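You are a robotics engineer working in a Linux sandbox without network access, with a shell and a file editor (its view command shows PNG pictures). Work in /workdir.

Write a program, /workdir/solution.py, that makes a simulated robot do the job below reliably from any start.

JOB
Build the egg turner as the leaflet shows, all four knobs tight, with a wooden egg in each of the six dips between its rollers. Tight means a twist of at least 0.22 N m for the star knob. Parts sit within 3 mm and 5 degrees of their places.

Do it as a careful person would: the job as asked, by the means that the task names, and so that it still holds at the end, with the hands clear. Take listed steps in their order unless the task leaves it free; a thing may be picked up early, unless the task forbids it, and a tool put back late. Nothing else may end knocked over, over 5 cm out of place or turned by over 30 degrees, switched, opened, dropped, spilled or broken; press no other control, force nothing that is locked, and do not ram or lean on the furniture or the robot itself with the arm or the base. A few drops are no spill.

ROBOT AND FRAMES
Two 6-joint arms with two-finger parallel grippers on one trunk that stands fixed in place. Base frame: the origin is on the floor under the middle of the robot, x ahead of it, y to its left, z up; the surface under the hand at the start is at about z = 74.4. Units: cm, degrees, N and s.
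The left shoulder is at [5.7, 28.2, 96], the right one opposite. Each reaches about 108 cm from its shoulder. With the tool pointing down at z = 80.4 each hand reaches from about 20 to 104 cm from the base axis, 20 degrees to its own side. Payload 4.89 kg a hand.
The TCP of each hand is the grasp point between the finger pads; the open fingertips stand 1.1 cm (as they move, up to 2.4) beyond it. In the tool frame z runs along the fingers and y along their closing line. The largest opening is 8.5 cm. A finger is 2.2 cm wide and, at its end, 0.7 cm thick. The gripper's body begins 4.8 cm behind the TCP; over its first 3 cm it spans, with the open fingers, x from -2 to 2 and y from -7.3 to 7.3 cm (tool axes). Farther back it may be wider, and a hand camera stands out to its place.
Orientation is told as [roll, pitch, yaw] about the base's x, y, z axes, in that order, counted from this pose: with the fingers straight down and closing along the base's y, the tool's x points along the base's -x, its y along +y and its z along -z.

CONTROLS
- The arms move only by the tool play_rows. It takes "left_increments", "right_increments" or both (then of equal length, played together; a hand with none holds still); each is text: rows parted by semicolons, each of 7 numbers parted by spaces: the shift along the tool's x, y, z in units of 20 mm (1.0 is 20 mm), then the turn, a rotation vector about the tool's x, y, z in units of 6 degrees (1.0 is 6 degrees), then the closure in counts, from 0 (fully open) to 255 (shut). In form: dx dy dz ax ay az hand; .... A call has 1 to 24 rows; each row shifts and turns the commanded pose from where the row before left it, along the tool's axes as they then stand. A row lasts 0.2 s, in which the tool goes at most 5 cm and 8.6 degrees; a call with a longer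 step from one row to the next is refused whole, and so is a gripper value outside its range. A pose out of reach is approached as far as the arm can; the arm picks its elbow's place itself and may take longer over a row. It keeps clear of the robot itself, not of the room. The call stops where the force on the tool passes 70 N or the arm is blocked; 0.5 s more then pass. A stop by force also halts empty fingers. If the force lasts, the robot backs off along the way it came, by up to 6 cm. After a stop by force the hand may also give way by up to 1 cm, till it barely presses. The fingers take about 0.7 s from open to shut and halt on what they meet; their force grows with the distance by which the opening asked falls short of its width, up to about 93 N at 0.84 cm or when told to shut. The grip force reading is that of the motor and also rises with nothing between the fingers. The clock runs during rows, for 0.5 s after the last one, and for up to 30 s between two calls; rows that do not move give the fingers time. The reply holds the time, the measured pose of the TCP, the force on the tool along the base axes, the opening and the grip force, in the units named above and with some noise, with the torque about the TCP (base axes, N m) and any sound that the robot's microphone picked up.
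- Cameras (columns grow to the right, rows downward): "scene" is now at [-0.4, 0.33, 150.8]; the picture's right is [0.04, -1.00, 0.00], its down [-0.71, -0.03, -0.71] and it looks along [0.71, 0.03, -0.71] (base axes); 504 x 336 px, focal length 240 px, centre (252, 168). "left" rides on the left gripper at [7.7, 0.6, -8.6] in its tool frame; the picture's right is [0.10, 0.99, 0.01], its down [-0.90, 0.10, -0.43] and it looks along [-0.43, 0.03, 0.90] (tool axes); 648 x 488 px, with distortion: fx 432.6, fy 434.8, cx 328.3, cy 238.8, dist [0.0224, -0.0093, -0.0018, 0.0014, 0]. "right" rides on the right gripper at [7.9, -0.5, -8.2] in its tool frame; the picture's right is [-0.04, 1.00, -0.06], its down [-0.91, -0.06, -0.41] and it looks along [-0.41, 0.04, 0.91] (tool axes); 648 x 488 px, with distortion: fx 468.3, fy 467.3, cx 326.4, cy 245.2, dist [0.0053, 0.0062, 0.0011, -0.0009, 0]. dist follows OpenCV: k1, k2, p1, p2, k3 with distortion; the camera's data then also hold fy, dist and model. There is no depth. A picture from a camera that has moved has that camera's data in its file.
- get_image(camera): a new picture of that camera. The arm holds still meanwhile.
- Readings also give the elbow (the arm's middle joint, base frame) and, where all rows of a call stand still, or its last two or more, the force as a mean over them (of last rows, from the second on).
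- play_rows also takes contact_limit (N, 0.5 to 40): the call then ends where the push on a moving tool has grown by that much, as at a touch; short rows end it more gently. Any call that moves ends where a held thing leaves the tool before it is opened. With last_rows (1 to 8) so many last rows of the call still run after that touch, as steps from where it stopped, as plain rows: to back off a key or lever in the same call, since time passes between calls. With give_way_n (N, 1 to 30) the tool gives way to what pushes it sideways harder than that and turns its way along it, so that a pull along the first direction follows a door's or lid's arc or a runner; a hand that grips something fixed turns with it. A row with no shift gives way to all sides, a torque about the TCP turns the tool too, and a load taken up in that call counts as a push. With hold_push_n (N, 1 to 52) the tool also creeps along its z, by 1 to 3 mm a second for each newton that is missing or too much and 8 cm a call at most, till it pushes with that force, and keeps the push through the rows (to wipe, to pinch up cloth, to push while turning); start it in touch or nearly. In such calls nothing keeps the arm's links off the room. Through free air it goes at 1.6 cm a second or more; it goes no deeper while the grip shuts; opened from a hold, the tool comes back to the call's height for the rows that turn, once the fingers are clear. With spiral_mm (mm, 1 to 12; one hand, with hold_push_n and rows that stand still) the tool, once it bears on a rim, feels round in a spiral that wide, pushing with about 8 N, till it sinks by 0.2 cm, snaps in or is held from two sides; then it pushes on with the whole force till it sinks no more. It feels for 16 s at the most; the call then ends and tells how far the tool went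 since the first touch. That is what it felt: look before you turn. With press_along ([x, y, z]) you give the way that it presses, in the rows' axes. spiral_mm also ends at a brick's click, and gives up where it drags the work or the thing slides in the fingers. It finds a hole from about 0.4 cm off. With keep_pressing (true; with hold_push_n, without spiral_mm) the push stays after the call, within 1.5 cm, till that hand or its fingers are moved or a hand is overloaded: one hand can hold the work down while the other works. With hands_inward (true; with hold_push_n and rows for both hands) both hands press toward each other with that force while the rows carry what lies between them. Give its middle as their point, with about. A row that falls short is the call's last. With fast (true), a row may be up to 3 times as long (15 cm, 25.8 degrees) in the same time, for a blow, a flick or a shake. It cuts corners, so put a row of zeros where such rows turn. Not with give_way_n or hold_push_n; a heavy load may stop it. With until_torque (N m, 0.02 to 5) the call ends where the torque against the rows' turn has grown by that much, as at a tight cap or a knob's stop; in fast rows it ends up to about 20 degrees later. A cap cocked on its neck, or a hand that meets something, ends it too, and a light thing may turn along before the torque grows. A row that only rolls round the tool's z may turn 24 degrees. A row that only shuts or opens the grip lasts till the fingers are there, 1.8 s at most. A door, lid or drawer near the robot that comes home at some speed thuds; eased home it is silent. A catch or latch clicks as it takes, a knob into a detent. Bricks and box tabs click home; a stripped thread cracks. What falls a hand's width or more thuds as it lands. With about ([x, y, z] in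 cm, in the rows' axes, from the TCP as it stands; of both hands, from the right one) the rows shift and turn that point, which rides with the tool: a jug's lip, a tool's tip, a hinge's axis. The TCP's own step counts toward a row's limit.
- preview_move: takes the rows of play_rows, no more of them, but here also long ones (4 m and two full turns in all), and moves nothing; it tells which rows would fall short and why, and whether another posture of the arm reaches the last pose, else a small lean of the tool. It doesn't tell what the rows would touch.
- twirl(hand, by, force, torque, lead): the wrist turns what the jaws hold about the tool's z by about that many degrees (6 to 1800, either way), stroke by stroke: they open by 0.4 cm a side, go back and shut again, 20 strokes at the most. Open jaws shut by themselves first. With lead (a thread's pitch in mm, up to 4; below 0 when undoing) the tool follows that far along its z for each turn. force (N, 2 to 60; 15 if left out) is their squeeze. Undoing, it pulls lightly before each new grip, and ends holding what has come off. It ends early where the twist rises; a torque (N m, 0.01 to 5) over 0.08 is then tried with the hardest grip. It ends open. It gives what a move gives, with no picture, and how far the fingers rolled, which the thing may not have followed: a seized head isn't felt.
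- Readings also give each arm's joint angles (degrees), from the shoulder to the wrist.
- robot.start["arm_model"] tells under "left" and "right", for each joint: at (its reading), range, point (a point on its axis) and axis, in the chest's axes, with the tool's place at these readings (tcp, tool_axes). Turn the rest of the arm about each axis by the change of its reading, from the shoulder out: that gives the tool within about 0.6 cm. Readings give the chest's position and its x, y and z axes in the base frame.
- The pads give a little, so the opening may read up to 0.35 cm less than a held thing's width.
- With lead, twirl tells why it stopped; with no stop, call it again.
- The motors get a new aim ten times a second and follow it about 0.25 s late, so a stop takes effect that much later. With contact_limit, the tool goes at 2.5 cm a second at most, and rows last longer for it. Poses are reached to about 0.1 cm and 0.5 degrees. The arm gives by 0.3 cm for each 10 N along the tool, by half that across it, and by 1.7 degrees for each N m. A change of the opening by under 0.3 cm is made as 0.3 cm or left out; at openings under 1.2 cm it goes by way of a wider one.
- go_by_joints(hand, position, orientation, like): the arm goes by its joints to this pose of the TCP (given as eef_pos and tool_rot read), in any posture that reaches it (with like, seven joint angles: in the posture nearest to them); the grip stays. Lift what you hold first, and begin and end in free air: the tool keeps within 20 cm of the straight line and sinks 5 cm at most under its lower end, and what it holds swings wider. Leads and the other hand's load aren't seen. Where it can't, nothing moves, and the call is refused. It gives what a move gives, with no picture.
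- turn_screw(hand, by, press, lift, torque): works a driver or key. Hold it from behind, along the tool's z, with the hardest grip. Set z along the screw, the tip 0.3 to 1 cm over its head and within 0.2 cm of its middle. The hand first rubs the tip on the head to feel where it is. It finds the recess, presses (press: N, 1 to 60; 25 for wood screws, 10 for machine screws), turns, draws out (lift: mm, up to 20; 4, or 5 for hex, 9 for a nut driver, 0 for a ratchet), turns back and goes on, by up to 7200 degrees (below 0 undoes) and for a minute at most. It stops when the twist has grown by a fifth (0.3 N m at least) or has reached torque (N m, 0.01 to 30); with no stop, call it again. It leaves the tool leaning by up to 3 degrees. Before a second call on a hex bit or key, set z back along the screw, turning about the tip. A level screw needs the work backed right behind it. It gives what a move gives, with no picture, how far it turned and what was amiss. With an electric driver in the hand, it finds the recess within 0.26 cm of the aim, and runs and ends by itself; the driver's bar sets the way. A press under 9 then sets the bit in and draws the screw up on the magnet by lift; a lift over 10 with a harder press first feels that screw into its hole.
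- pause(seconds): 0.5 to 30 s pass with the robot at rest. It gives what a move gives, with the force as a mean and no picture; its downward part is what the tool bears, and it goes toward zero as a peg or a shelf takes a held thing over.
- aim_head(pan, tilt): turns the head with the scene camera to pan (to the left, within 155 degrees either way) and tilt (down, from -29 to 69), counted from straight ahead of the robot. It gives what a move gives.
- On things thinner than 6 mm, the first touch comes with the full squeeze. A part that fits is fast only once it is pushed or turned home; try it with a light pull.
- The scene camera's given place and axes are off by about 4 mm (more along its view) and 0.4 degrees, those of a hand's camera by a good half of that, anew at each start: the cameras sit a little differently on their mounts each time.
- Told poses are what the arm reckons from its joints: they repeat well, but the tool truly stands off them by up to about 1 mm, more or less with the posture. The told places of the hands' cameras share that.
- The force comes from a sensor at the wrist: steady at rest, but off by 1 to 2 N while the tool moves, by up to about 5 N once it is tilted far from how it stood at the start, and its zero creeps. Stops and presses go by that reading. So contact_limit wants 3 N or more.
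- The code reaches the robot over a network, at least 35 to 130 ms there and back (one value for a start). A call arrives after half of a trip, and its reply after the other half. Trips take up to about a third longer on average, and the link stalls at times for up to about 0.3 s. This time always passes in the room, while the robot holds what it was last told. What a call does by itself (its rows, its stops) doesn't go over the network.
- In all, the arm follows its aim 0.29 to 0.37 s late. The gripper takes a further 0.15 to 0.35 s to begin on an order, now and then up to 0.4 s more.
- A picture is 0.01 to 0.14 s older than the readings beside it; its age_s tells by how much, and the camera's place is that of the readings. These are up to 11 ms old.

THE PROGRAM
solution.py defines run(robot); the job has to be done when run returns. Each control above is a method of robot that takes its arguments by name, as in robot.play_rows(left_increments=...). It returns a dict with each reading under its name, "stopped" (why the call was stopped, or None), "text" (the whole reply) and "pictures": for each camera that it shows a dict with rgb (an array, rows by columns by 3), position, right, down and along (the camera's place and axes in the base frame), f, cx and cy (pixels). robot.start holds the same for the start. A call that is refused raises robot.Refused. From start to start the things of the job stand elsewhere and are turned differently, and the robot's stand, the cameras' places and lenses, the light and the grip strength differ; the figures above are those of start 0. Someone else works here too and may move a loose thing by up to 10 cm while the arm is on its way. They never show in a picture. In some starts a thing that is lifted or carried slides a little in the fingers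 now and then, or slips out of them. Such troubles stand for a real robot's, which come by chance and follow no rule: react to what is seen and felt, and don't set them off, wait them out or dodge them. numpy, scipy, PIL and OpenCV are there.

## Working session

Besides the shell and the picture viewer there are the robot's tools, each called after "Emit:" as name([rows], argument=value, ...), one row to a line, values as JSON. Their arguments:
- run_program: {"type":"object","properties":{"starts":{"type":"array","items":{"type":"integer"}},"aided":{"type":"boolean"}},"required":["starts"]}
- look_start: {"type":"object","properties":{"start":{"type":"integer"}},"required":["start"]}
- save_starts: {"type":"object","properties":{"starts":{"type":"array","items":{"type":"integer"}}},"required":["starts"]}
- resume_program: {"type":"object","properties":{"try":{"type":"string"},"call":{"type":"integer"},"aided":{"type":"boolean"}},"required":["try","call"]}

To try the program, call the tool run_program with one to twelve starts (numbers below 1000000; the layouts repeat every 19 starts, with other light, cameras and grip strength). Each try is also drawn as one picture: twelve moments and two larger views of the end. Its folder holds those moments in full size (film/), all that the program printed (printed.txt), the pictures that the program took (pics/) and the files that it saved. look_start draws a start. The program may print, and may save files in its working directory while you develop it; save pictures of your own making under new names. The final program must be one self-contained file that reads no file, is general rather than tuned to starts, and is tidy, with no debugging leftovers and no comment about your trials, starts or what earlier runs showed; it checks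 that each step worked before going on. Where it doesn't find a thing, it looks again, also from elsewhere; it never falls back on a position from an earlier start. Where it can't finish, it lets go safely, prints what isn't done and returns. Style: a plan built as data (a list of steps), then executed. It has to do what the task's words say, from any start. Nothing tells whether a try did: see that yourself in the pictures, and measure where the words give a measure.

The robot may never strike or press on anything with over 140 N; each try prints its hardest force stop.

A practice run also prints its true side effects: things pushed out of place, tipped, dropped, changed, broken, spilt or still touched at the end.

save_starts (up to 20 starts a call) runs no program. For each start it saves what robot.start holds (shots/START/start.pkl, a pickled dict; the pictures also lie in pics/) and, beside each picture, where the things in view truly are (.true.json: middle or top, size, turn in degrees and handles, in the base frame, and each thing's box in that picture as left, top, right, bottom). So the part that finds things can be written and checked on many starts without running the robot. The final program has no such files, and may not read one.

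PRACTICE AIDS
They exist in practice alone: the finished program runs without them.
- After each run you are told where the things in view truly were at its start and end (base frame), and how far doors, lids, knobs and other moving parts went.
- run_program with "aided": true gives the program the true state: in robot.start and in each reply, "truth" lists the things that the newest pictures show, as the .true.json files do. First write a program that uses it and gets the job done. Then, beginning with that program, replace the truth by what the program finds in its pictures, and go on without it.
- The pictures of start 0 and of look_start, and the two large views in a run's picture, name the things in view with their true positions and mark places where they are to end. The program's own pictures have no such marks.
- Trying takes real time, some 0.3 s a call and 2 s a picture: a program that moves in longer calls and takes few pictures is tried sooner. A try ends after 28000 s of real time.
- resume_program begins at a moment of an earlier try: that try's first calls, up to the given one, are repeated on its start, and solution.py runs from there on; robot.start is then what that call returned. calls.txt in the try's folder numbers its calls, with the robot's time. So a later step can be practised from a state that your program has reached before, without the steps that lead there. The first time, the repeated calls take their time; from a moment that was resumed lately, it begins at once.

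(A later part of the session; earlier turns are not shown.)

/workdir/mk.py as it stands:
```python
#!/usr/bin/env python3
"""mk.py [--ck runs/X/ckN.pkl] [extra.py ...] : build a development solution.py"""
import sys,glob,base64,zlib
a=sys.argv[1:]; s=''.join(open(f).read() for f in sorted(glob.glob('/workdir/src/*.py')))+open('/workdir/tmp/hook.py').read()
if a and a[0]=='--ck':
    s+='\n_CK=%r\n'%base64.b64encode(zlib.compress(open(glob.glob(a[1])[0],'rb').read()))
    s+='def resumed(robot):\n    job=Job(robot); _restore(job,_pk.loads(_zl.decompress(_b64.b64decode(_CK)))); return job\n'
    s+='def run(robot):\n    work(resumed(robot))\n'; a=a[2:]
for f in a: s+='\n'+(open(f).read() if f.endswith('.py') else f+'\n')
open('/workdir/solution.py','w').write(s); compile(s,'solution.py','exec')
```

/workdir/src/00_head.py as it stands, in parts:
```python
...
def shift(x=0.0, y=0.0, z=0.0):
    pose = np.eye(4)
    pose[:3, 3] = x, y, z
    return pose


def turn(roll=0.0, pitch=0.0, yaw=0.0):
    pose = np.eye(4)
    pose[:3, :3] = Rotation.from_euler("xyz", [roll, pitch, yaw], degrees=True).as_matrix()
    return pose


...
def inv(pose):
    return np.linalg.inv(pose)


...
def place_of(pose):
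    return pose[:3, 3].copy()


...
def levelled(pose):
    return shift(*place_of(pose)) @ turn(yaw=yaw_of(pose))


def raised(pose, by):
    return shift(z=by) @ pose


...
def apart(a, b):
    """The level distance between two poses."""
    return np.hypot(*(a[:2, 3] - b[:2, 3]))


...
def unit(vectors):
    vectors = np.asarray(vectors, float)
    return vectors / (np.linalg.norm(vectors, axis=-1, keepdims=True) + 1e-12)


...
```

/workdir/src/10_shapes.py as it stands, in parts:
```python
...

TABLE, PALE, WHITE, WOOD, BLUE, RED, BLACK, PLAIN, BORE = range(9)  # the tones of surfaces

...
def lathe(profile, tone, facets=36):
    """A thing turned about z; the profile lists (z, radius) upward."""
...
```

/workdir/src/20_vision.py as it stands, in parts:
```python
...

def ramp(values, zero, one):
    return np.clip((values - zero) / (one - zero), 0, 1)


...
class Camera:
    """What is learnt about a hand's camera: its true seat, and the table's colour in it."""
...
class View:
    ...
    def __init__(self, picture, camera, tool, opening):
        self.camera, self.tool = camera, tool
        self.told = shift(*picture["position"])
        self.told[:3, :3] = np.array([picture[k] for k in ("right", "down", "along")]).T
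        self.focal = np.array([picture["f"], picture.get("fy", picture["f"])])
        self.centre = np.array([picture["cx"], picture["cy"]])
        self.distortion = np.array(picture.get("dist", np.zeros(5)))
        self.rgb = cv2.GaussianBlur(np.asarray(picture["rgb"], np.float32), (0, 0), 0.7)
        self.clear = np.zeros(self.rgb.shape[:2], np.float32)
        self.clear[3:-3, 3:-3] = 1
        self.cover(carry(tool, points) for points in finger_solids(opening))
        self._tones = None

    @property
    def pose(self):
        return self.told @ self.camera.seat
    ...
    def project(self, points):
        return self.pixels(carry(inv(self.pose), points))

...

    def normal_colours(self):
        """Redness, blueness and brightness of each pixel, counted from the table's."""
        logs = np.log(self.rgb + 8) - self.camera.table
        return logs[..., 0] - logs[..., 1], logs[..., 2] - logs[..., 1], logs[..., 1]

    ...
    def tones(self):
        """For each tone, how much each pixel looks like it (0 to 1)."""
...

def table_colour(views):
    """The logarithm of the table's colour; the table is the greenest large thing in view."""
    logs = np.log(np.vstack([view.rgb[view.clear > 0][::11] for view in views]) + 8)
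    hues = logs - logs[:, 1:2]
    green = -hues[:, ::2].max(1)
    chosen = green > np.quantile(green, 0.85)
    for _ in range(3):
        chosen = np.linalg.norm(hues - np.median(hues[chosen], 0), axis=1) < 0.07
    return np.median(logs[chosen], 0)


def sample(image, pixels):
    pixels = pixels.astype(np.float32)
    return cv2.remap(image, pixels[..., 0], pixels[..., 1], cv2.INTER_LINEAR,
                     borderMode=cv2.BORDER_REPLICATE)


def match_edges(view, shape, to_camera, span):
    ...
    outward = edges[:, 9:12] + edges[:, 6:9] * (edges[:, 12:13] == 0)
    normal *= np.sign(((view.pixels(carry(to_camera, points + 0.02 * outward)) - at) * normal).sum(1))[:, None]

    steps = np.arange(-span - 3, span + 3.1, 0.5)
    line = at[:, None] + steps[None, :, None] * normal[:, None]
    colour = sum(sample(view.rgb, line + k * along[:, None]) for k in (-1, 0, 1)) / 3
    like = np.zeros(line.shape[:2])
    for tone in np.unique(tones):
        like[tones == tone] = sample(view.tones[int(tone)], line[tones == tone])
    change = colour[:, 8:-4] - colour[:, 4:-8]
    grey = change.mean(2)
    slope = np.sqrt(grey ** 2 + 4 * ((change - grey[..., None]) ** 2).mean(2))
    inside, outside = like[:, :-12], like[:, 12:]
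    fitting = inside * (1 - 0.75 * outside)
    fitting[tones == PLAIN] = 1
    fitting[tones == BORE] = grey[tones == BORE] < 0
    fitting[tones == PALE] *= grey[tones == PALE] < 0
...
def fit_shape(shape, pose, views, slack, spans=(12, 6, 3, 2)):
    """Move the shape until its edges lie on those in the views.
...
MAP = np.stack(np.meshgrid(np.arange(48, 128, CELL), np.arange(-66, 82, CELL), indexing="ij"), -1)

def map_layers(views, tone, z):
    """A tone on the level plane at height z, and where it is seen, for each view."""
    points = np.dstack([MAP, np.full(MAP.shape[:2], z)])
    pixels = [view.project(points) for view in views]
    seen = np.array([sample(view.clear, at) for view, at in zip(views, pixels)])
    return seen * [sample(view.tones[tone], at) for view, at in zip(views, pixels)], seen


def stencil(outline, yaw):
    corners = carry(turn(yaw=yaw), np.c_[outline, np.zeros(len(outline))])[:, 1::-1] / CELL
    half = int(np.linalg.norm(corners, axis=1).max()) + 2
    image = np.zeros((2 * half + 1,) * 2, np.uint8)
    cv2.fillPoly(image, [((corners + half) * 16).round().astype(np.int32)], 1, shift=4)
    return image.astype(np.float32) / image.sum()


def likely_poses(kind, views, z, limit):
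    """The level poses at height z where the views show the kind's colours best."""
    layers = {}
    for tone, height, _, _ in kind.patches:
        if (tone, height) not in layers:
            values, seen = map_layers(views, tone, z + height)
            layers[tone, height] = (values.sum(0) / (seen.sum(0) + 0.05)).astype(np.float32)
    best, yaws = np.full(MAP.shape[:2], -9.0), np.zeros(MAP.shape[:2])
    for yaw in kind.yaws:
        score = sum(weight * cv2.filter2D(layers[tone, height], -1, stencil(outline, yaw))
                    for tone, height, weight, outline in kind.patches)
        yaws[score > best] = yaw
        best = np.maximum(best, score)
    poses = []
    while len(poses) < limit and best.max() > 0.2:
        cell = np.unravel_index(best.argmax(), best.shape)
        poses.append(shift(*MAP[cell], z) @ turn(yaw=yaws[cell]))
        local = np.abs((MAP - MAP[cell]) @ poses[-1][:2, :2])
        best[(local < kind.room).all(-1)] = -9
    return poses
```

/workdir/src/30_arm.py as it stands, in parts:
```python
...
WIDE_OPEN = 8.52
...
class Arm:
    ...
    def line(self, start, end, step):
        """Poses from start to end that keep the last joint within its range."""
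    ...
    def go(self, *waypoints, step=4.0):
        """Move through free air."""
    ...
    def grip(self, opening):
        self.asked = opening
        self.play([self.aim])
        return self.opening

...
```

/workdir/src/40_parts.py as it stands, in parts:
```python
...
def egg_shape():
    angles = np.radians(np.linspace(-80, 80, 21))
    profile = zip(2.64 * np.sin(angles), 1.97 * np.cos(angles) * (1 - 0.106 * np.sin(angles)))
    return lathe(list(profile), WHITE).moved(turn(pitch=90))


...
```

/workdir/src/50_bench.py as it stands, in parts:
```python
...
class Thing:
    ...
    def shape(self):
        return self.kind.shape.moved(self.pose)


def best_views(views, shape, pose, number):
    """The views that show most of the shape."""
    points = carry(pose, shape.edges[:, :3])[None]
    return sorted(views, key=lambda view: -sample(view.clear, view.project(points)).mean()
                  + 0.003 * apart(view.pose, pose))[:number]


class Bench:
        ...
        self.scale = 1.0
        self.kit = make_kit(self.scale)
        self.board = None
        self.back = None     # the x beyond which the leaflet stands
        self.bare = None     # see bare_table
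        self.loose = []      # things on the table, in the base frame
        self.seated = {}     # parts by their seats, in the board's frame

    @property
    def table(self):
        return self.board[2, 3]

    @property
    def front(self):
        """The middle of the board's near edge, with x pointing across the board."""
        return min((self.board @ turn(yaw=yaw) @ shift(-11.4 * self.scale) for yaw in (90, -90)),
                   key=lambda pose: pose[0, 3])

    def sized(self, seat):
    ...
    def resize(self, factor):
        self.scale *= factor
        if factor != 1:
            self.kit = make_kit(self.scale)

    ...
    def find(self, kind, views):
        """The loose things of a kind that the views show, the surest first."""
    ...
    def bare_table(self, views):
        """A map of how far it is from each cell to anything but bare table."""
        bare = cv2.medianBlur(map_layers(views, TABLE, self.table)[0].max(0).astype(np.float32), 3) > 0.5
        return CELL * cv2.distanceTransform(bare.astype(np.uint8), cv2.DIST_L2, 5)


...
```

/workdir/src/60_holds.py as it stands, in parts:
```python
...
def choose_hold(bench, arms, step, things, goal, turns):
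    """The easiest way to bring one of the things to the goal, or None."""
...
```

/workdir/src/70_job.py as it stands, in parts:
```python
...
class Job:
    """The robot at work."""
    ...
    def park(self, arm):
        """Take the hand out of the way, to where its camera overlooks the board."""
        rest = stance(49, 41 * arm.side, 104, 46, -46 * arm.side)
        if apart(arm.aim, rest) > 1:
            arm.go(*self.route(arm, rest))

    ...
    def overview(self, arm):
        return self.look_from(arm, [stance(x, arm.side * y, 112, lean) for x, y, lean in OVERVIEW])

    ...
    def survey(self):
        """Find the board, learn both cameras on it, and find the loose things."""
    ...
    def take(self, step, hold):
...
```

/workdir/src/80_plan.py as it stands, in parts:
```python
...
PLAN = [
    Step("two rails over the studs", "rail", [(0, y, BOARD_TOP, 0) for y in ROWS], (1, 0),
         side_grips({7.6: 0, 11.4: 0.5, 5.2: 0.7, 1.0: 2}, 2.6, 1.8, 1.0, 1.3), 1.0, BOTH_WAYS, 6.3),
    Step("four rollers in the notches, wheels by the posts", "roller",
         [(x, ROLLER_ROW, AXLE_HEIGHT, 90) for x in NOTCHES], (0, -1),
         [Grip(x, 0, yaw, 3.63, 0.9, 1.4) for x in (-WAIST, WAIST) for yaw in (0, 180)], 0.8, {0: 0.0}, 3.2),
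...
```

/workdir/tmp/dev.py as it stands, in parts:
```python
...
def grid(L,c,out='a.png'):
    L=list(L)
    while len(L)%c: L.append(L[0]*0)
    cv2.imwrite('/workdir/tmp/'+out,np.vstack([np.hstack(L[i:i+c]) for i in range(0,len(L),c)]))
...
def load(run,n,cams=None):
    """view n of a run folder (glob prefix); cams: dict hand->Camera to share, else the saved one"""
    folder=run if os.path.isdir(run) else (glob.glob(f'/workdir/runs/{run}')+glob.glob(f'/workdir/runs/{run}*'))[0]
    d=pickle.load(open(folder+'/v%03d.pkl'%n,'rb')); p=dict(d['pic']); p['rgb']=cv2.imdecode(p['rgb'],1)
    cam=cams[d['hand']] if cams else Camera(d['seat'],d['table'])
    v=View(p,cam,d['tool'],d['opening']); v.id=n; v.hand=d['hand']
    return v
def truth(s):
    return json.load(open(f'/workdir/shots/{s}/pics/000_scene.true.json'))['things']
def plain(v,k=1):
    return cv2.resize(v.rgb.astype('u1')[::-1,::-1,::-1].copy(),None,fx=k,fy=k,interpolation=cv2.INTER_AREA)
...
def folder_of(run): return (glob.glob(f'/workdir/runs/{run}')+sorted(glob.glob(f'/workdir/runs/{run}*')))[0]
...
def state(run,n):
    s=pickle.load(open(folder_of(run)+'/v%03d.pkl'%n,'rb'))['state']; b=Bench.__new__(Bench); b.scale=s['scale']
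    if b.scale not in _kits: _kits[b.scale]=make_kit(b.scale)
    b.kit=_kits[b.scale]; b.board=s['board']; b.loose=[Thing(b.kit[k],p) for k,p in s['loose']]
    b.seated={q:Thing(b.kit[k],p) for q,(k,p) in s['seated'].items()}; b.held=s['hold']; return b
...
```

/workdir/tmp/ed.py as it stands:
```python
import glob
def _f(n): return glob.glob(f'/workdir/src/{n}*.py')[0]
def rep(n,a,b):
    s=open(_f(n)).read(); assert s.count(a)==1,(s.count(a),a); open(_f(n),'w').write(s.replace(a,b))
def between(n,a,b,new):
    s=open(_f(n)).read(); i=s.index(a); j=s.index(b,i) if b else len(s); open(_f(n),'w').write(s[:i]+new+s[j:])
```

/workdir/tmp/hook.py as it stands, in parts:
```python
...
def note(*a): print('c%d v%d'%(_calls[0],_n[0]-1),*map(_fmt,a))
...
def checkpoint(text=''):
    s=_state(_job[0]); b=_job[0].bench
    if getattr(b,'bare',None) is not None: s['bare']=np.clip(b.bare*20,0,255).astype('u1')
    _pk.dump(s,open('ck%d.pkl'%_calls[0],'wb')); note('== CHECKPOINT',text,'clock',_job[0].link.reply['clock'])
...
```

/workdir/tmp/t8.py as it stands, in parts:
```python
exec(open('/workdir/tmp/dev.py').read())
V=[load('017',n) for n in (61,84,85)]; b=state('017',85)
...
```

```bash
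cd /workdir && cp -r src tmp/src_v1 && python3 - <<'E'
exec(open('tmp/ed.py').read())
rep(20,"        self._tones = None\n\n    @property\n    def pose","\n    @property\n    def pose")
between(20,"    def normal_colours(self):","def table_colour",'''    def likeness(self, colours, tone):
        """How much each of the colours looks like the tone, from 0 to 1."""
        logs = np.log(colours + 8) - self.camera.table
        red, blue, light = logs[..., 0] - logs[..., 1], logs[..., 2] - logs[..., 1], logs[..., 1]
        measures = dict(red=red, light=light, warm=red - blue, purple=red + blue,
                        shade=light - 1.5 * np.clip(red + blue, 0, 0.25))
        return np.prod([ramp(measures[name], *limits) for name, *limits in LOOKS[tone]], 0)


''')
rep(20,"def ramp(values, zero, one):",'''# How each tone looks: measures of colour, counted from the table's, and where each goes from no to yes.
NOT_BLUE = ("warm", -0.34, -0.18)
LOOKS = {
    TABLE: [("red", 0.14, 0.07), ("light", -1.2, -0.8), ("light", 0.4, 0.25), NOT_BLUE],
    PALE: [("light", 0.0, 0.3), ("warm", 0.42, 0.3), ("purple", 0.03, 0.13), NOT_BLUE],
    WHITE: [("light", -0.5, -0.2), ("warm", 0.36, 0.24), ("purple", 0.06, 0.16), NOT_BLUE],
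    SHELL: [("light", -1.2, -0.8), ("warm", 0.6, 0.4), ("red", 0.02, 0.08), NOT_BLUE],
    WOOD: [("warm", 0.2, 0.36), ("red", 0.12, 0.26), ("red", 0.85, 0.7)],
    BLUE: [("warm", -0.18, -0.34)],
    RED: [("red", 0.55, 0.8)],
    BLACK: [("shade", -0.5, -0.8), ("warm", -0.3, -0.15), ("warm", 0.4, 0.25)],
    PLAIN: [],
    BORE: [],
}


def ramp(values, zero, one):''')
rep(10,"TABLE, PALE, WHITE, WOOD, BLUE, RED, BLACK, PLAIN, BORE = range(9)","TABLE, PALE, WHITE, SHELL, WOOD, BLUE, RED, BLACK, PLAIN, BORE = range(10)")
rep(20,"sample(view.tones[int(tone)], line[tones == tone])","view.likeness(colour[tones == tone], tone)")
between(20,"def map_layers","def stencil",'''def map_layers(views, tone, z):
    """For each view: a tone on the level plane at height z, and where that plane is seen."""
    points = np.dstack([MAP, np.full(MAP.shape[:2], z)])
    for view in views:
        pixels = view.project(points)
        seen = sample(view.clear, pixels) > 0.5
        values = np.zeros(seen.shape, np.float32)
        values[seen] = view.likeness(sample(view.rgb, pixels)[seen], tone)
        yield np.array([values, seen])


''')
rep(20,'''            values, seen = map_layers(views, tone, z + height)
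            layers[tone, height] = (values.sum(0) / (seen.sum(0) + 0.05)).astype(np.float32)''','''            values, seen = sum(map_layers(views, tone, z + height))
            layers[tone, height] = values / (seen + 0.05)''')
rep(50,"        bare = cv2.medianBlur(map_layers(views, TABLE, self.table)[0].max(0).astype(np.float32), 3) > 0.5","        bare = cv2.medianBlur(np.max([values for values, _ in map_layers(views, TABLE, self.table)], 0), 3) > 0.5")
E
cat > tmp/t9.py <<'E'
exec(open('/workdir/tmp/dev.py').read())
import time,resource
for s in sys.argv[1].split(','):
    run='021_start'+s; b=state(run,14); d=pickle.load(open(folder_of(run)+'/v014.pkl','rb'))['state']['arms']
    cams={'left':Camera(*d[0][:2]),'right':Camera(*d[1][:2])}
    V=[load(run,n,cams) for n in range(14)]; t=time.time()
    print(s,[(k.name,len(b.find(k,V))) for k in b.kit.values() if k.name!='board'],time.time()-t,resource.getrusage(0).ru_maxrss/1e3)
# egg tones
for run,ns in (('020_start0',(98,99,105,106,119,120)),('021_start4',(124,125,131,132,138,139,159,160))):
  for n in ns:
    v=load(run,n); b=state(run,n); t=min((t for t in b.loose if t.kind.name=='egg'),key=lambda t:apart(t.pose,v.tool)); o=[]
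    for tone in (WHITE,SHELL,PLAIN):
        t.kind.shape.edges[:,13]=tone; f=fit_shape(t.kind.shape,t.pose,[v],np.array(t.kind.slack)/8); o.append('%.2f %s'%(f.support,place_of(inv(t.pose)@f.pose).round(2)))
    print(n,*o)
E
python3 tmp/t9.py 4,9
```

```text
4 [('tray', 1), ('rail', 2), ('strip', 2), ('bar', 1), ('roller', 4), ('knob', 4), ('egg', 6)] 15.109448432922363 206.376
9 [('tray', 0), ('rail', 2), ('strip', 2), ('bar', 1), ('roller', 4), ('knob', 4), ('egg', 5)] 15.111448287963867 254.64
98 0.97 [0.03 0.02 0.04] 0.96 [0.03 0.02 0.04] 0.97 [0.03 0.02 0.04]
99 0.95 [-0.04 -0.02  0.08] 1.00 [-0.04 -0.03  0.08] 1.00 [-0.04 -0.03  0.08]
105 0.81 [0.   0.   0.03] 0.69 [-0.02  0.    0.03] 1.00 [-0.02 -0.    0.04]
106 0.75 [0.01 0.   0.05] 0.66 [-0.01 -0.01  0.05] 1.00 [-0.01  0.    0.07]
119 0.74 [0.02 0.04 0.02] 0.64 [-0.03  0.03  0.01] 1.00 [-0.02  0.06  0.04]
120 0.59 [ 0.02 -0.02  0.02] 0.54 [-0.01 -0.02  0.02] 0.99 [-0.05 -0.    0.07]
124 1.00 [-0.01 -0.01  0.04] 1.00 [-0.01 -0.01  0.04] 1.00 [-0.01 -0.01  0.04]
125 0.74 [-0.05 -0.01  0.04] 1.00 [-0.05 -0.01  0.07] 1.00 [-0.05 -0.01  0.07]
131 0.63 [ 0.01 -0.01  0.01] 0.77 [-0.   -0.01  0.03] 1.00 [-0.04 -0.02  0.04]
132 0.60 [-0.01  0.03  0.01] 0.75 [-0.03  0.03  0.03] 1.00 [-0.09  0.01  0.08]
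138 0.63 [-0.02 -0.04  0.01] 0.77 [-0.03 -0.04  0.02] 1.00 [-0.06 -0.05  0.04]
139 0.57 [-0.03  0.04  0.01] 0.74 [-0.05  0.05  0.03] 1.00 [-0.1   0.04  0.07]
159 0.71 [0.07 0.03 0.02] 0.81 [0.05 0.03 0.03] 1.00 [0.02 0.02 0.04]
160 0.49 [ 0.   -0.    0.01] 0.61 [-0.01 -0.01  0.02] 1.00 [-0.07 -0.03  0.07]
```

```bash
cd /workdir && python3 - <<'E'
exec(open('tmp/ed.py').read())
rep(20,'''    SHELL: [("light", -1.2, -0.8), ("warm", 0.6, 0.4), ("red", 0.02, 0.08), NOT_BLUE],\n''','')
rep(10,"TABLE, PALE, WHITE, SHELL, WOOD, BLUE, RED, BLACK, PLAIN, BORE = range(10)","TABLE, PALE, WHITE, WOOD, BLUE, RED, BLACK, PLAIN, BORE = range(9)")
rep(40,"lathe(list(profile), WHITE)","lathe(list(profile), PLAIN)")
exec(open('tmp/dev.py').read())
run='021_start9'; b=state(run,14); d=pickle.load(open(folder_of(run)+'/v014.pkl','rb'))['state']['arms']
print([t.kind.name for t in b.loose])
cams={'left':Camera(*d[0][:2]),'right':Camera(*d[1][:2])}
V=[load(run,n,cams) for n in range(14)]
for name in ('tray','egg'):
  k=b.kit[name]
  for pose in likely_poses(k,V,b.table+k.rest,k.number+3):
    near=best_views(V,k.shape,pose,3)
    rough = max((fit_shape(k.shape, pose @ change, near[:2], k.slack, (12, 5, 2)) for change in k.tries), key=lambda fit: fit.support)
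    f=fit_shape(k.shape, rough.pose, near, k.slack, (4, 2)); note(name,pose,[v.id for v in near],f.support,f.count,f.pose)
def tone(v,t): return cv2.resize((np.dstack([v.likeness(v.rgb,x) for x in t])*255).astype('u1')[::-1,::-1],None,fx=.8,fy=.8)
grid([plain(V[n],.8) for n in (3,5,10)]+[tone(V[n],(WHITE,TABLE,WOOD)) for n in (3,5,10)],3)
E
```

```text
['rail', 'rail', 'strip', 'strip', 'bar', 'roller', 'roller', 'roller', 'roller', 'knob', 'knob', 'knob', 'knob', 'egg', 'egg', 'egg', 'egg', 'egg']
c0 v-1 tray <68.50 11.00 73.45 | 0.00 0.00 98.00> [10 3 13] 0.67 657 <68.44 11.13 73.45 | 0.00 0.00 98.44>
c0 v-1 tray <127.75 80.25 73.45 | 0.00 0.00 90.00> [8 13 4] 0.48 112 <130.29 83.21 73.45 | 0.00 0.00 93.49>
c0 v-1 tray <78.00 48.25 73.45 | 0.00 0.00 0.00> [7 8 9] 0.27 589 <80.47 50.19 73.46 | 0.00 0.00 -1.98>
c0 v-1 tray <83.50 34.50 73.45 | 0.00 0.00 2.00> [9 7 8] 0.16 645 <83.46 35.01 73.45 | 0.00 0.00 4.77>
c0 v-1 egg <68.00 14.25 75.86 | 0.00 0.00 30.00> [12 5 4] 0.98 143 <68.02 14.20 76.05 | 0.04 -3.13 23.59>
c0 v-1 egg <69.00 8.00 75.86 | 0.00 0.00 30.00> [12 5 11] 0.98 145 <68.92 7.98 76.08 | -0.10 -2.40 -143.04>
c0 v-1 egg <67.00 20.50 75.86 | 0.00 0.00 30.00> [4 5 9] 0.99 132 <67.12 20.35 75.95 | 0.11 -3.61 -171.87>
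c0 v-1 egg <69.75 1.75 75.86 | 0.00 0.00 150.00> [12 6 5] 1.00 121 <69.81 1.97 76.05 | -0.32 -4.17 160.32>
c0 v-1 egg <70.75 -4.50 75.86 | 0.00 0.00 30.00> [12 5 3] 0.96 133 <70.75 -4.25 76.00 | 0.01 -1.95 -155.33>
c0 v-1 egg <66.00 26.75 75.86 | 0.00 0.00 30.00> [13 9 7] 1.00 137 <66.24 26.62 76.11 | 0.07 0.88 35.43>
c0 v-1 egg <104.00 30.50 75.86 | 0.00 0.00 90.00> [9 7 12] 0.43 130 <104.51 30.84 76.00 | -0.01 -0.18 -89.50>
c0 v-1 egg <50.75 68.75 75.86 | 0.00 0.00 30.00> [7 8 9] 0.49 26 <50.30 68.98 75.84 | -0.00 1.27 28.07>
c0 v-1 egg <103.25 39.50 75.86 | 0.00 0.00 60.00> [8 9 7] 0.33 141 <104.56 39.37 75.68 | 1.08 3.02 100.99>
```

View /workdir/tmp/a.png

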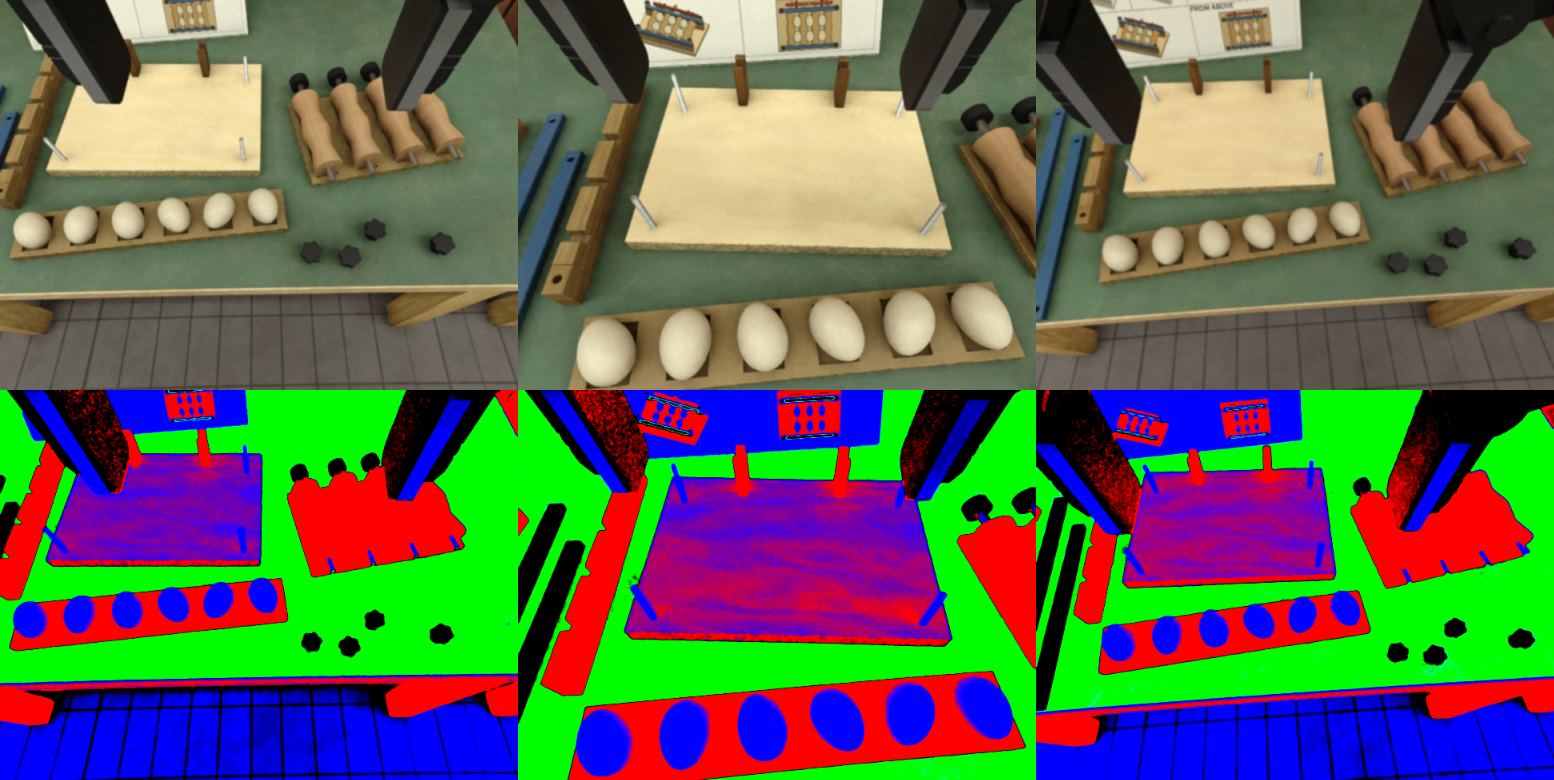

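```bash
cd /workdir && cat > tmp/x2.py <<'E'
def run(robot):
  try:
    job=Job(robot); job.survey(); b=job.bench; rng=np.random.default_rng(int(b.table*1000)); checkpoint('surveyed')
    for names in (('rail','strip','roller','knob','knob','egg'),('bar','rail','roller','knob','knob','egg')):
        for name in names:
            step=[s for s in PLAN if s.kind==name][0]
            things=[t for t in b.loose if t.kind.name==name]
            if not things: continue
            t=things[rng.integers(len(things))]
            hold=choose_hold(b,[job.arms[int(t.pose[1,3]<0)]],step,[t],levelled(t.pose),{0:0})
            if not hold: continue
            arm=hold.arm
            try:
                job.take(step,hold)
                P=raised(arm.aim,rng.uniform(4,8)); way=unit(place_of(b.board-P)*[1,1,0])*rng.uniform(0,10)
                arm.go(P,shift(*way)@P@turn(rng.uniform(-30,30),rng.uniform(-8,8)*(4 if name=='knob' else 1),rng.uniform(-20,20)),step=3)
            except Trouble as e: note('TROUBLE',name,e)
            arm.grip(min(8.5,hold.width+2.5)); job.hold=None
            arm.go(raised(arm.aim,3))
        for arm in job.arms: arm.asked=WIDE_OPEN
        for arm in job.arms: job.overview(arm)
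        for arm in job.arms: job.park(arm)
        T=robot.get_image(camera='scene')['truth']; _calls[0]+=1; _pk.dump(T,open('truth%d.pkl'%(_n[0]-8),'wb')); checkpoint('dropped')
  except Exception: print(_tb.format_exc()[-500:])
  print(' '*3000)
E
./mk.py tmp/x2.py
```

```text
(no output)
```

Emit:
run_program(starts=[1,2,3,5,7,11], aided=true)

```text
start 1: the program ran to its end; ended at 342 s after 196 calls; force stops 0; side effects: none; picture: runs/022_start1/film.png
truly, at the start (base frame, cm): turner base board middle [87.7, 3.0, 77.5], turned -97.0 degrees; notched rail middle [85.4, 61.1, 75.7], turned 9.0 degrees; blue keeper strip middle [88.9, 38.1, 74.5], turned -17.0 degrees; notched rail middle [80.5, 51.0, 75.7], turned 20.0 degrees; blue keeper strip middle [85.4, 32.0, 74.5], turned -21.0 degrees; red push bar middle [82.1, 25.6, 75.5], turned -16.0 degrees; beech roller middle [85.5, -18.2, 76.6], turned -96.0 degrees; beech roller middle [84.9, -24.2, 76.6], turned -96.0 degrees; beech roller middle [84.2, -30.2, 76.6], turned -96.0 degrees; beech roller middle [83.6, -36.2, 76.6], turned -96.0 degrees; white wooden egg middle [67.6, 21.5, 76.4], turned 87.0 degrees; white wooden egg middle [67.2, 15.7, 76.4], turned 63.0 degrees; white wooden egg middle [66.9, 9.8, 76.4], turned 87.0 degrees; white wooden egg middle [66.6, 3.9, 76.4], turned -93.0 degrees; white wooden egg middle [66.2, -1.9, 76.4], turned 67.0 degrees; white wooden egg middle [65.9, -7.8, 76.4], turned -70.0 degrees
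truly, at the end (base frame, cm): turner base board middle [87.7, 3.0, 77.5], turned -97.0 degrees; notched rail middle [86.5, 54.0, 77.4], turned -6.0 degrees; blue keeper strip middle [88.9, 38.0, 74.5], turned -17.0 degrees; notched rail middle [79.5, 47.9, 74.8], turned 28.0 degrees; blue keeper strip middle [87.8, 28.0, 74.5], turned -33.0 degrees; red push bar middle [86.9, 19.9, 75.5], turned -42.0 degrees; beech roller middle [86.4, -7.7, 77.8], turned -80.0 degrees; beech roller middle [84.9, -23.9, 76.6], turned -96.0 degrees; beech roller middle [84.2, -30.2, 76.6], turned -96.0 degrees; beech roller middle [83.6, -36.2, 76.6], turned -96.0 degrees; white wooden egg middle [67.6, 21.5, 76.4], turned 87.0 degrees; white wooden egg middle [67.1, 15.7, 76.4], turned 46.0 degrees; white wooden egg middle [72.0, 9.0, 75.8], turned 102.0 degrees; white wooden egg middle [66.6, 3.9, 76.4], turned -93.0 degrees; white wooden egg middle [66.2, -1.9, 76.4], turned 67.0 degrees; white wooden egg middle [65.9, -7.8, 76.4], turned -70.0 degrees

start 2: the program ran to its end; ended at 342 s after 194 calls; force stops 0; side effects: turner knob1 on the floor; turner roller3 on the floor; picture: runs/022_start2/film.png
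truly, at the start (base frame, cm): turner base board middle [86.2, 7.9, 77.9], turned 97.0 degrees; notched rail middle [78.5, 57.3, 75.9], turned -2.0 degrees; blue keeper strip middle [86.7, 42.5, 74.6], turned 7.0 degrees; notched rail middle [77.8, 47.0, 75.9], turned 9.0 degrees; blue keeper strip middle [76.5, 34.7, 74.6], turned 5.0 degrees; red push bar middle [84.0, 29.3, 75.7], turned 8.0 degrees; beech roller middle [89.9, -17.9, 76.9], turned -74.0 degrees; beech roller middle [91.7, -24.4, 76.9], turned -75.0 degrees; beech roller middle [93.5, -30.8, 76.9], turned -74.0 degrees; beech roller middle [95.3, -37.3, 76.9], turned -74.0 degrees; white wooden egg middle [68.5, -18.2, 76.0], turned -77.0 degrees; white wooden egg middle [67.9, 15.9, 76.6], turned -100.0 degrees; white wooden egg middle [67.4, 9.3, 76.6], turned -74.0 degrees; white wooden egg middle [67.4, 2.9, 76.6], turned 91.0 degrees; white wooden egg middle [67.5, -3.6, 76.6], turned 91.0 degrees; white wooden egg middle [67.6, -10.1, 76.6], turned -66.0 degrees
truly, at the end (base frame, cm):

start 3: the program ran to its end; ended at 336 s after 196 calls; force stops 0; side effects: turner roller3 on the floor; picture: runs/022_start3/film.png
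truly, at the start (base frame, cm): turner base board middle [85.2, 6.9, 77.6], turned 97.0 degrees; notched rail middle [90.6, 48.6, 75.5], turned 174.0 degrees; blue keeper strip middle [84.1, 40.4, 74.2], turned 6.0 degrees; notched rail middle [83.8, 58.9, 75.5], turned 179.0 degrees; blue keeper strip middle [80.1, 35.8, 74.2], turned 7.0 degrees; red push bar middle [85.0, 27.3, 75.3], turned 5.0 degrees; beech roller middle [89.1, -17.9, 76.6], turned -102.0 degrees; beech roller middle [87.7, -24.7, 76.6], turned -102.0 degrees; beech roller middle [86.3, -31.4, 76.6], turned -102.0 degrees; beech roller middle [84.9, -38.2, 76.6], turned -102.0 degrees; white wooden egg middle [65.5, 26.2, 76.3], turned -64.0 degrees; white wooden egg middle [65.8, 19.4, 76.3], turned 86.0 degrees; white wooden egg middle [66.1, 12.7, 76.3], turned -96.0 degrees; white wooden egg middle [66.3, 6.1, 76.3], turned 107.0 degrees; white wooden egg middle [66.6, -0.6, 76.3], turned -84.0 degrees; white wooden egg middle [66.2, -7.4, 76.3], turned 112.0 degrees
truly, at the end (base frame, cm): turner base board middle [85.2, 6.9, 77.6], turned 97.0 degrees; notched rail middle [90.8, 47.8, 75.3], turned 156.0 degrees; blue keeper strip middle [84.1, 40.7, 74.2], turned 7.0 degrees; notched rail middle [84.1, 66.9, 74.6], turned -177.0 degrees; blue keeper strip middle [80.6, 35.4, 74.2], turned 13.0 degrees; red push bar middle [84.9, 27.4, 75.3], turned 12.0 degrees; beech roller middle [89.4, -17.5, 76.6], turned -102.0 degrees; beech roller middle [92.8, -25.4, 76.7], turned -118.0 degrees; beech roller middle [86.5, -31.3, 76.6], turned -103.0 degrees; beech roller middle [83.1, -93.0, 2.0], turned 147.0 degrees; white wooden egg middle [65.5, 26.2, 76.3], turned -64.0 degrees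; white wooden egg middle [69.9, 18.6, 76.9], turned 157.0 degrees; white wooden egg middle [65.9, 12.7, 76.3], turned -96.0 degrees; white wooden egg middle [66.3, 6.0, 76.3], turned 107.0 degrees; white wooden egg middle [77.2, 2.2, 77.6], turned 143.0 degrees; white wooden egg middle [66.2, -7.4, 76.3], turned 112.0 degrees

start 5: the program ran to its end; ended at 365 s after 207 calls; force stops 0; side effects: none; picture: runs/022_start5/film.png
truly, at the start (base frame, cm): turner base board middle [88.2, 1.5, 78.6], turned -87.0 degrees; notched rail middle [86.0, 55.9, 76.7], turned -30.0 degrees; blue keeper strip middle [80.6, 34.5, 75.5], turned 8.0 degrees; notched rail middle [86.7, 40.4, 76.7], turned 5.0 degrees; blue keeper strip middle [75.6, 28.9, 75.5], turned 3.0 degrees; red push bar middle [88.0, 25.1, 76.5], turned -160.0 degrees; beech roller middle [93.1, -23.1, 77.7], turned -88.0 degrees; beech roller middle [93.3, -29.6, 77.7], turned -88.0 degrees; beech roller middle [93.5, -36.0, 77.7], turned -88.0 degrees; beech roller middle [93.7, -42.4, 77.7], turned -88.0 degrees; white wooden egg middle [68.5, 23.8, 76.9], turned -75.0 degrees; white wooden egg middle [68.9, 12.0, 77.5], turned 71.0 degrees; white wooden egg middle [69.0, 5.7, 77.5], turned 72.0 degrees; white wooden egg middle [69.2, -0.5, 77.5], turned 79.0 degrees; white wooden egg middle [69.2, -6.8, 77.5], turned 121.0 degrees; white wooden egg middle [69.4, -12.9, 77.5], turned 91.0 degrees
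truly, at the end (base frame, cm): turner base board middle [88.2, 1.5, 78.6], turned -87.0 degrees; notched rail middle [84.7, 50.7, 75.8], turned -23.0 degrees; blue keeper strip middle [80.2, 36.5, 75.5], turned 6.0 degrees; notched rail middle [87.1, 34.0, 75.8], turned 7.0 degrees; blue keeper strip middle [75.7, 29.0, 75.5], turned 7.0 degrees; red push bar middle [88.7, 24.4, 76.0], turned 176.0 degrees; beech roller middle [93.3, -22.8, 77.8], turned -89.0 degrees; beech roller middle [93.4, -29.8, 77.7], turned -88.0 degrees; beech roller middle [89.9, -26.4, 79.2], turned 92.0 degrees; beech roller middle [93.7, -42.4, 77.8], turned -88.0 degrees; white wooden egg middle [68.0, 24.2, 76.9], turned -80.0 degrees; white wooden egg middle [74.9, 0.3, 76.8], turned -10.0 degrees; white wooden egg middle [69.0, 5.7, 77.5], turned 72.0 degrees; white wooden egg middle [74.8, -4.9, 76.9], turned -11.0 degrees; white wooden egg middle [69.2, -6.9, 77.5], turned 114.0 degrees; white wooden egg middle [69.4, -12.9, 77.5], turned 91.0 degrees

start 7: the program ran to its end; ended at 369 s after 210 calls; force stops 0; side effects: turner roller3 on the floor; picture: runs/022_start7/film.png
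truly, at the start (base frame, cm): turner base board middle [84.5, 3.0, 76.9], turned 87.0 degrees; notched rail middle [88.4, 52.5, 75.1], turned -39.0 degrees; blue keeper strip middle [77.0, 34.7, 73.9], turned 7.0 degrees; notched rail middle [79.2, 41.9, 75.1], turned -2.0 degrees; blue keeper strip middle [79.4, 28.3, 73.9], turned 6.0 degrees; red push bar middle [87.3, 24.0, 74.9], turned -2.0 degrees; beech roller middle [80.1, -20.3, 76.0], turned -84.0 degrees; beech roller middle [80.8, -26.3, 76.0], turned -84.0 degrees; beech roller middle [81.4, -32.4, 76.0], turned -84.0 degrees; beech roller middle [82.0, -38.4, 76.0], turned -84.0 degrees; white wooden egg middle [64.7, 20.1, 75.8], turned -92.0 degrees; white wooden egg middle [65.3, 14.2, 75.8], turned -101.0 degrees; white wooden egg middle [66.0, 8.3, 75.8], turned -77.0 degrees; white wooden egg middle [66.6, 2.5, 75.8], turned -61.0 degrees; white wooden egg middle [67.3, -3.4, 75.8], turned 109.0 degrees; white wooden egg middle [67.9, -9.2, 75.8], turned 96.0 degrees
truly, at the end (base frame, cm): turner base board middle [84.5, 3.0, 76.9], turned 87.0 degrees; notched rail middle [89.5, 49.4, 74.2], turned -34.0 degrees; blue keeper strip middle [77.0, 34.7, 73.9], turned 7.0 degrees; notched rail middle [78.3, 45.6, 75.1], turned -5.0 degrees; blue keeper strip middle [83.0, 20.4, 73.9], turned 1.0 degrees; red push bar middle [89.2, 23.4, 74.8], turned -26.0 degrees; beech roller middle [81.4, -15.5, 75.5], turned 96.0 degrees; beech roller middle [80.7, -26.4, 76.0], turned -84.0 degrees; beech roller middle [81.4, -32.6, 76.0], turned -83.0 degrees; beech roller middle [68.6, -74.1, 1.5], turned 6.0 degrees; white wooden egg middle [65.0, 20.0, 75.8], turned -116.0 degrees; white wooden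 egg middle [65.3, 14.2, 75.8], turned -101.0 degrees; white wooden egg middle [66.4, 8.6, 75.8], turned -51.0 degrees; white wooden egg middle [66.6, 2.5, 75.8], turned -61.0 degrees; white wooden egg middle [67.3, -3.4, 75.8], turned 109.0 degrees; white wooden egg middle [67.9, -9.2, 75.8], turned 96.0 degrees

start 11: the program ran to its end; ended at 364 s after 200 calls; force stops 0; side effects: turner roller3 on the floor; picture: runs/022_start11/film.png
truly, at the start (base frame, cm): turner base board middle [85.9, 2.1, 76.8], turned -85.0 degrees; notched rail middle [85.8, 24.0, 75.0], turned 177.0 degrees; blue keeper strip middle [87.8, 33.7, 73.8], turned -8.0 degrees; notched rail middle [76.0, 44.7, 75.0], turned -12.0 degrees; blue keeper strip middle [78.7, 28.3, 73.8], turned -1.0 degrees; red push bar middle [85.6, 52.8, 74.8], turned -10.0 degrees; beech roller middle [87.3, -22.6, 75.9], turned -97.0 degrees; beech roller middle [86.5, -28.8, 75.9], turned -97.0 degrees; beech roller middle [85.8, -34.9, 75.9], turned -97.0 degrees; beech roller middle [85.1, -41.1, 75.9], turned -97.0 degrees; white wooden egg middle [67.0, 20.7, 75.7], turned -109.0 degrees; white wooden egg middle [67.4, 14.7, 75.7], turned -102.0 degrees; white wooden egg middle [67.9, 8.7, 75.7], turned -74.0 degrees; white wooden egg middle [68.3, 2.7, 75.7], turned 94.0 degrees; white wooden egg middle [68.8, -3.4, 75.7], turned -112.0 degrees; white wooden egg middle [69.3, -9.4, 75.7], turned -112.0 degrees
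truly, at the end (base frame, cm): turner base board middle [85.9, 2.2, 76.8], turned -85.0 degrees; notched rail middle [85.6, 24.8, 74.1], turned -177.0 degrees; blue keeper strip middle [87.8, 33.7, 73.8], turned -8.0 degrees; notched rail middle [77.9, 41.5, 74.1], turned -9.0 degrees; blue keeper strip middle [78.7, 29.0, 73.8], turned 0.0 degrees; red push bar middle [86.5, 48.7, 74.8], turned -6.0 degrees; beech roller middle [91.6, -16.1, 75.4], turned 87.0 degrees; beech roller middle [86.5, -28.8, 76.0], turned -97.0 degrees; beech roller middle [86.0, -34.8, 76.0], turned -97.0 degrees; beech roller middle [62.2, -69.6, 1.4], turned -43.0 degrees; white wooden egg middle [67.0, 20.7, 75.7], turned -109.0 degrees; white wooden egg middle [67.4, 14.7, 75.7], turned -102.0 degrees; white wooden egg middle [72.8, 0.5, 76.0], turned 88.0 degrees; white wooden egg middle [68.8, -3.4, 75.7], turned -112.0 degrees; white wooden egg middle [69.3, -9.4, 75.7], turned -112.0 degrees; star knob middle [75.6, -22.4, 74.4], turned -49.0 degrees
```

```bash
cd /workdir && grep -h -E "TROUBLE" runs/022_start*/printed.txt | cut -c1-130; ls runs/022_start*/truth*; python3 - <<'E'
exec(open('tmp/dev.py').read())
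L=[]
for s in (1,2,3,5,7,11):
    run=f'022_start{s}'; n=max(int(re.findall(r'truth(\d+)',f)[0]) for f in glob.glob(folder_of(run)+'/truth*'))
    L+=[plain(load(run,n+1))[130:,200:],plain(load(run,n+7))[130:,120:568]]
grid(L,4)
E
```

```text
c83 v22 TROUBLE knob the knob is no longer where it was
c152 v39 TROUBLE knob the knob is no longer where it was
c53 v17 TROUBLE strip the fingers met something beside the strip
c167 v42 TROUBLE knob the knob is no longer where it was
c44 v15 TROUBLE rail the left arm was stopped: stopped in row 4 (left hand): the held thing left the tool; the commanded pose is n
c130 v35 TROUBLE bar the fingers met something beside the bar
c168 v42 TROUBLE knob the knob is no longer where it was
c172 v43 TROUBLE egg the egg is no longer where it was
c159 v40 TROUBLE knob the knob is no longer where it was
c163 v41 TROUBLE knob the knob is no longer where it was
c152 v39 TROUBLE roller the fingers met something beside the roller
c143 v37 TROUBLE rail the left arm was stopped: stopped in row 5 (left hand): the held thing left the tool; the commanded pose is 
runs/022_start1/truth25.pkl
runs/022_start1/truth44.pkl
runs/022_start11/truth26.pkl
runs/022_start11/truth45.pkl
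runs/022_start2/truth26.pkl
runs/022_start2/truth44.pkl
runs/022_start3/truth26.pkl
runs/022_start3/truth44.pkl
runs/022_start5/truth26.pkl
runs/022_start5/truth46.pkl
runs/022_start7/truth26.pkl
runs/022_start7/truth46.pkl
```

View /workdir/tmp/a.png

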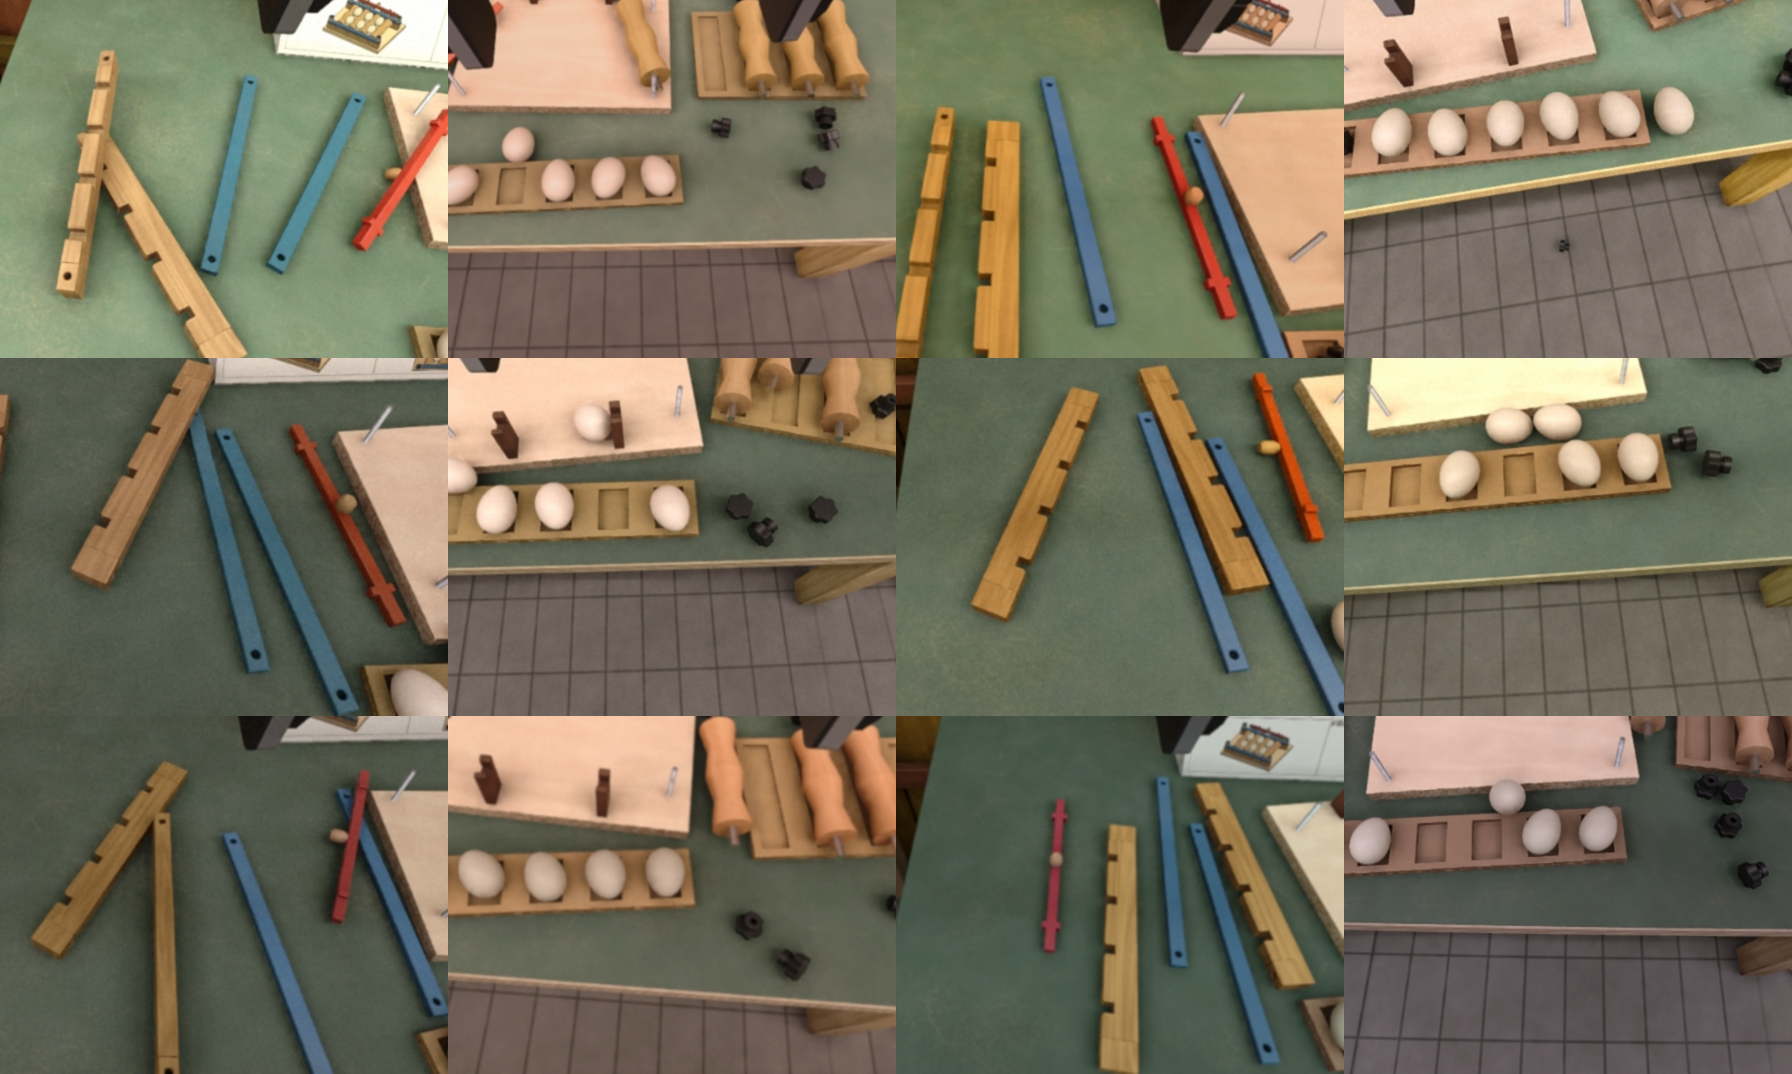

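```bash
cd /workdir && grep -E "TROUBLE knob" runs/022_start*/printed.txt | cut -c1-50; python3 - <<'E'
exec(open('tmp/dev.py').read())
L=[]
for s,n in ((1,22),(1,39),(2,42),(3,42),(5,40),(5,41)):
    try: v=load(f'022_start{s}',n)
    except Exception: continue
    L.append((255*(plain(v,.8)/255)**.6).astype('u1'))
grid(L,3)
E
```

```text
runs/022_start1/printed.txt:c83 v22 TROUBLE knob t
runs/022_start1/printed.txt:c152 v39 TROUBLE knob 
runs/022_start11/printed.txt:c167 v42 TROUBLE knob
runs/022_start2/printed.txt:c168 v42 TROUBLE knob 
runs/022_start3/printed.txt:c159 v40 TROUBLE knob 
runs/022_start3/printed.txt:c163 v41 TROUBLE knob 
```

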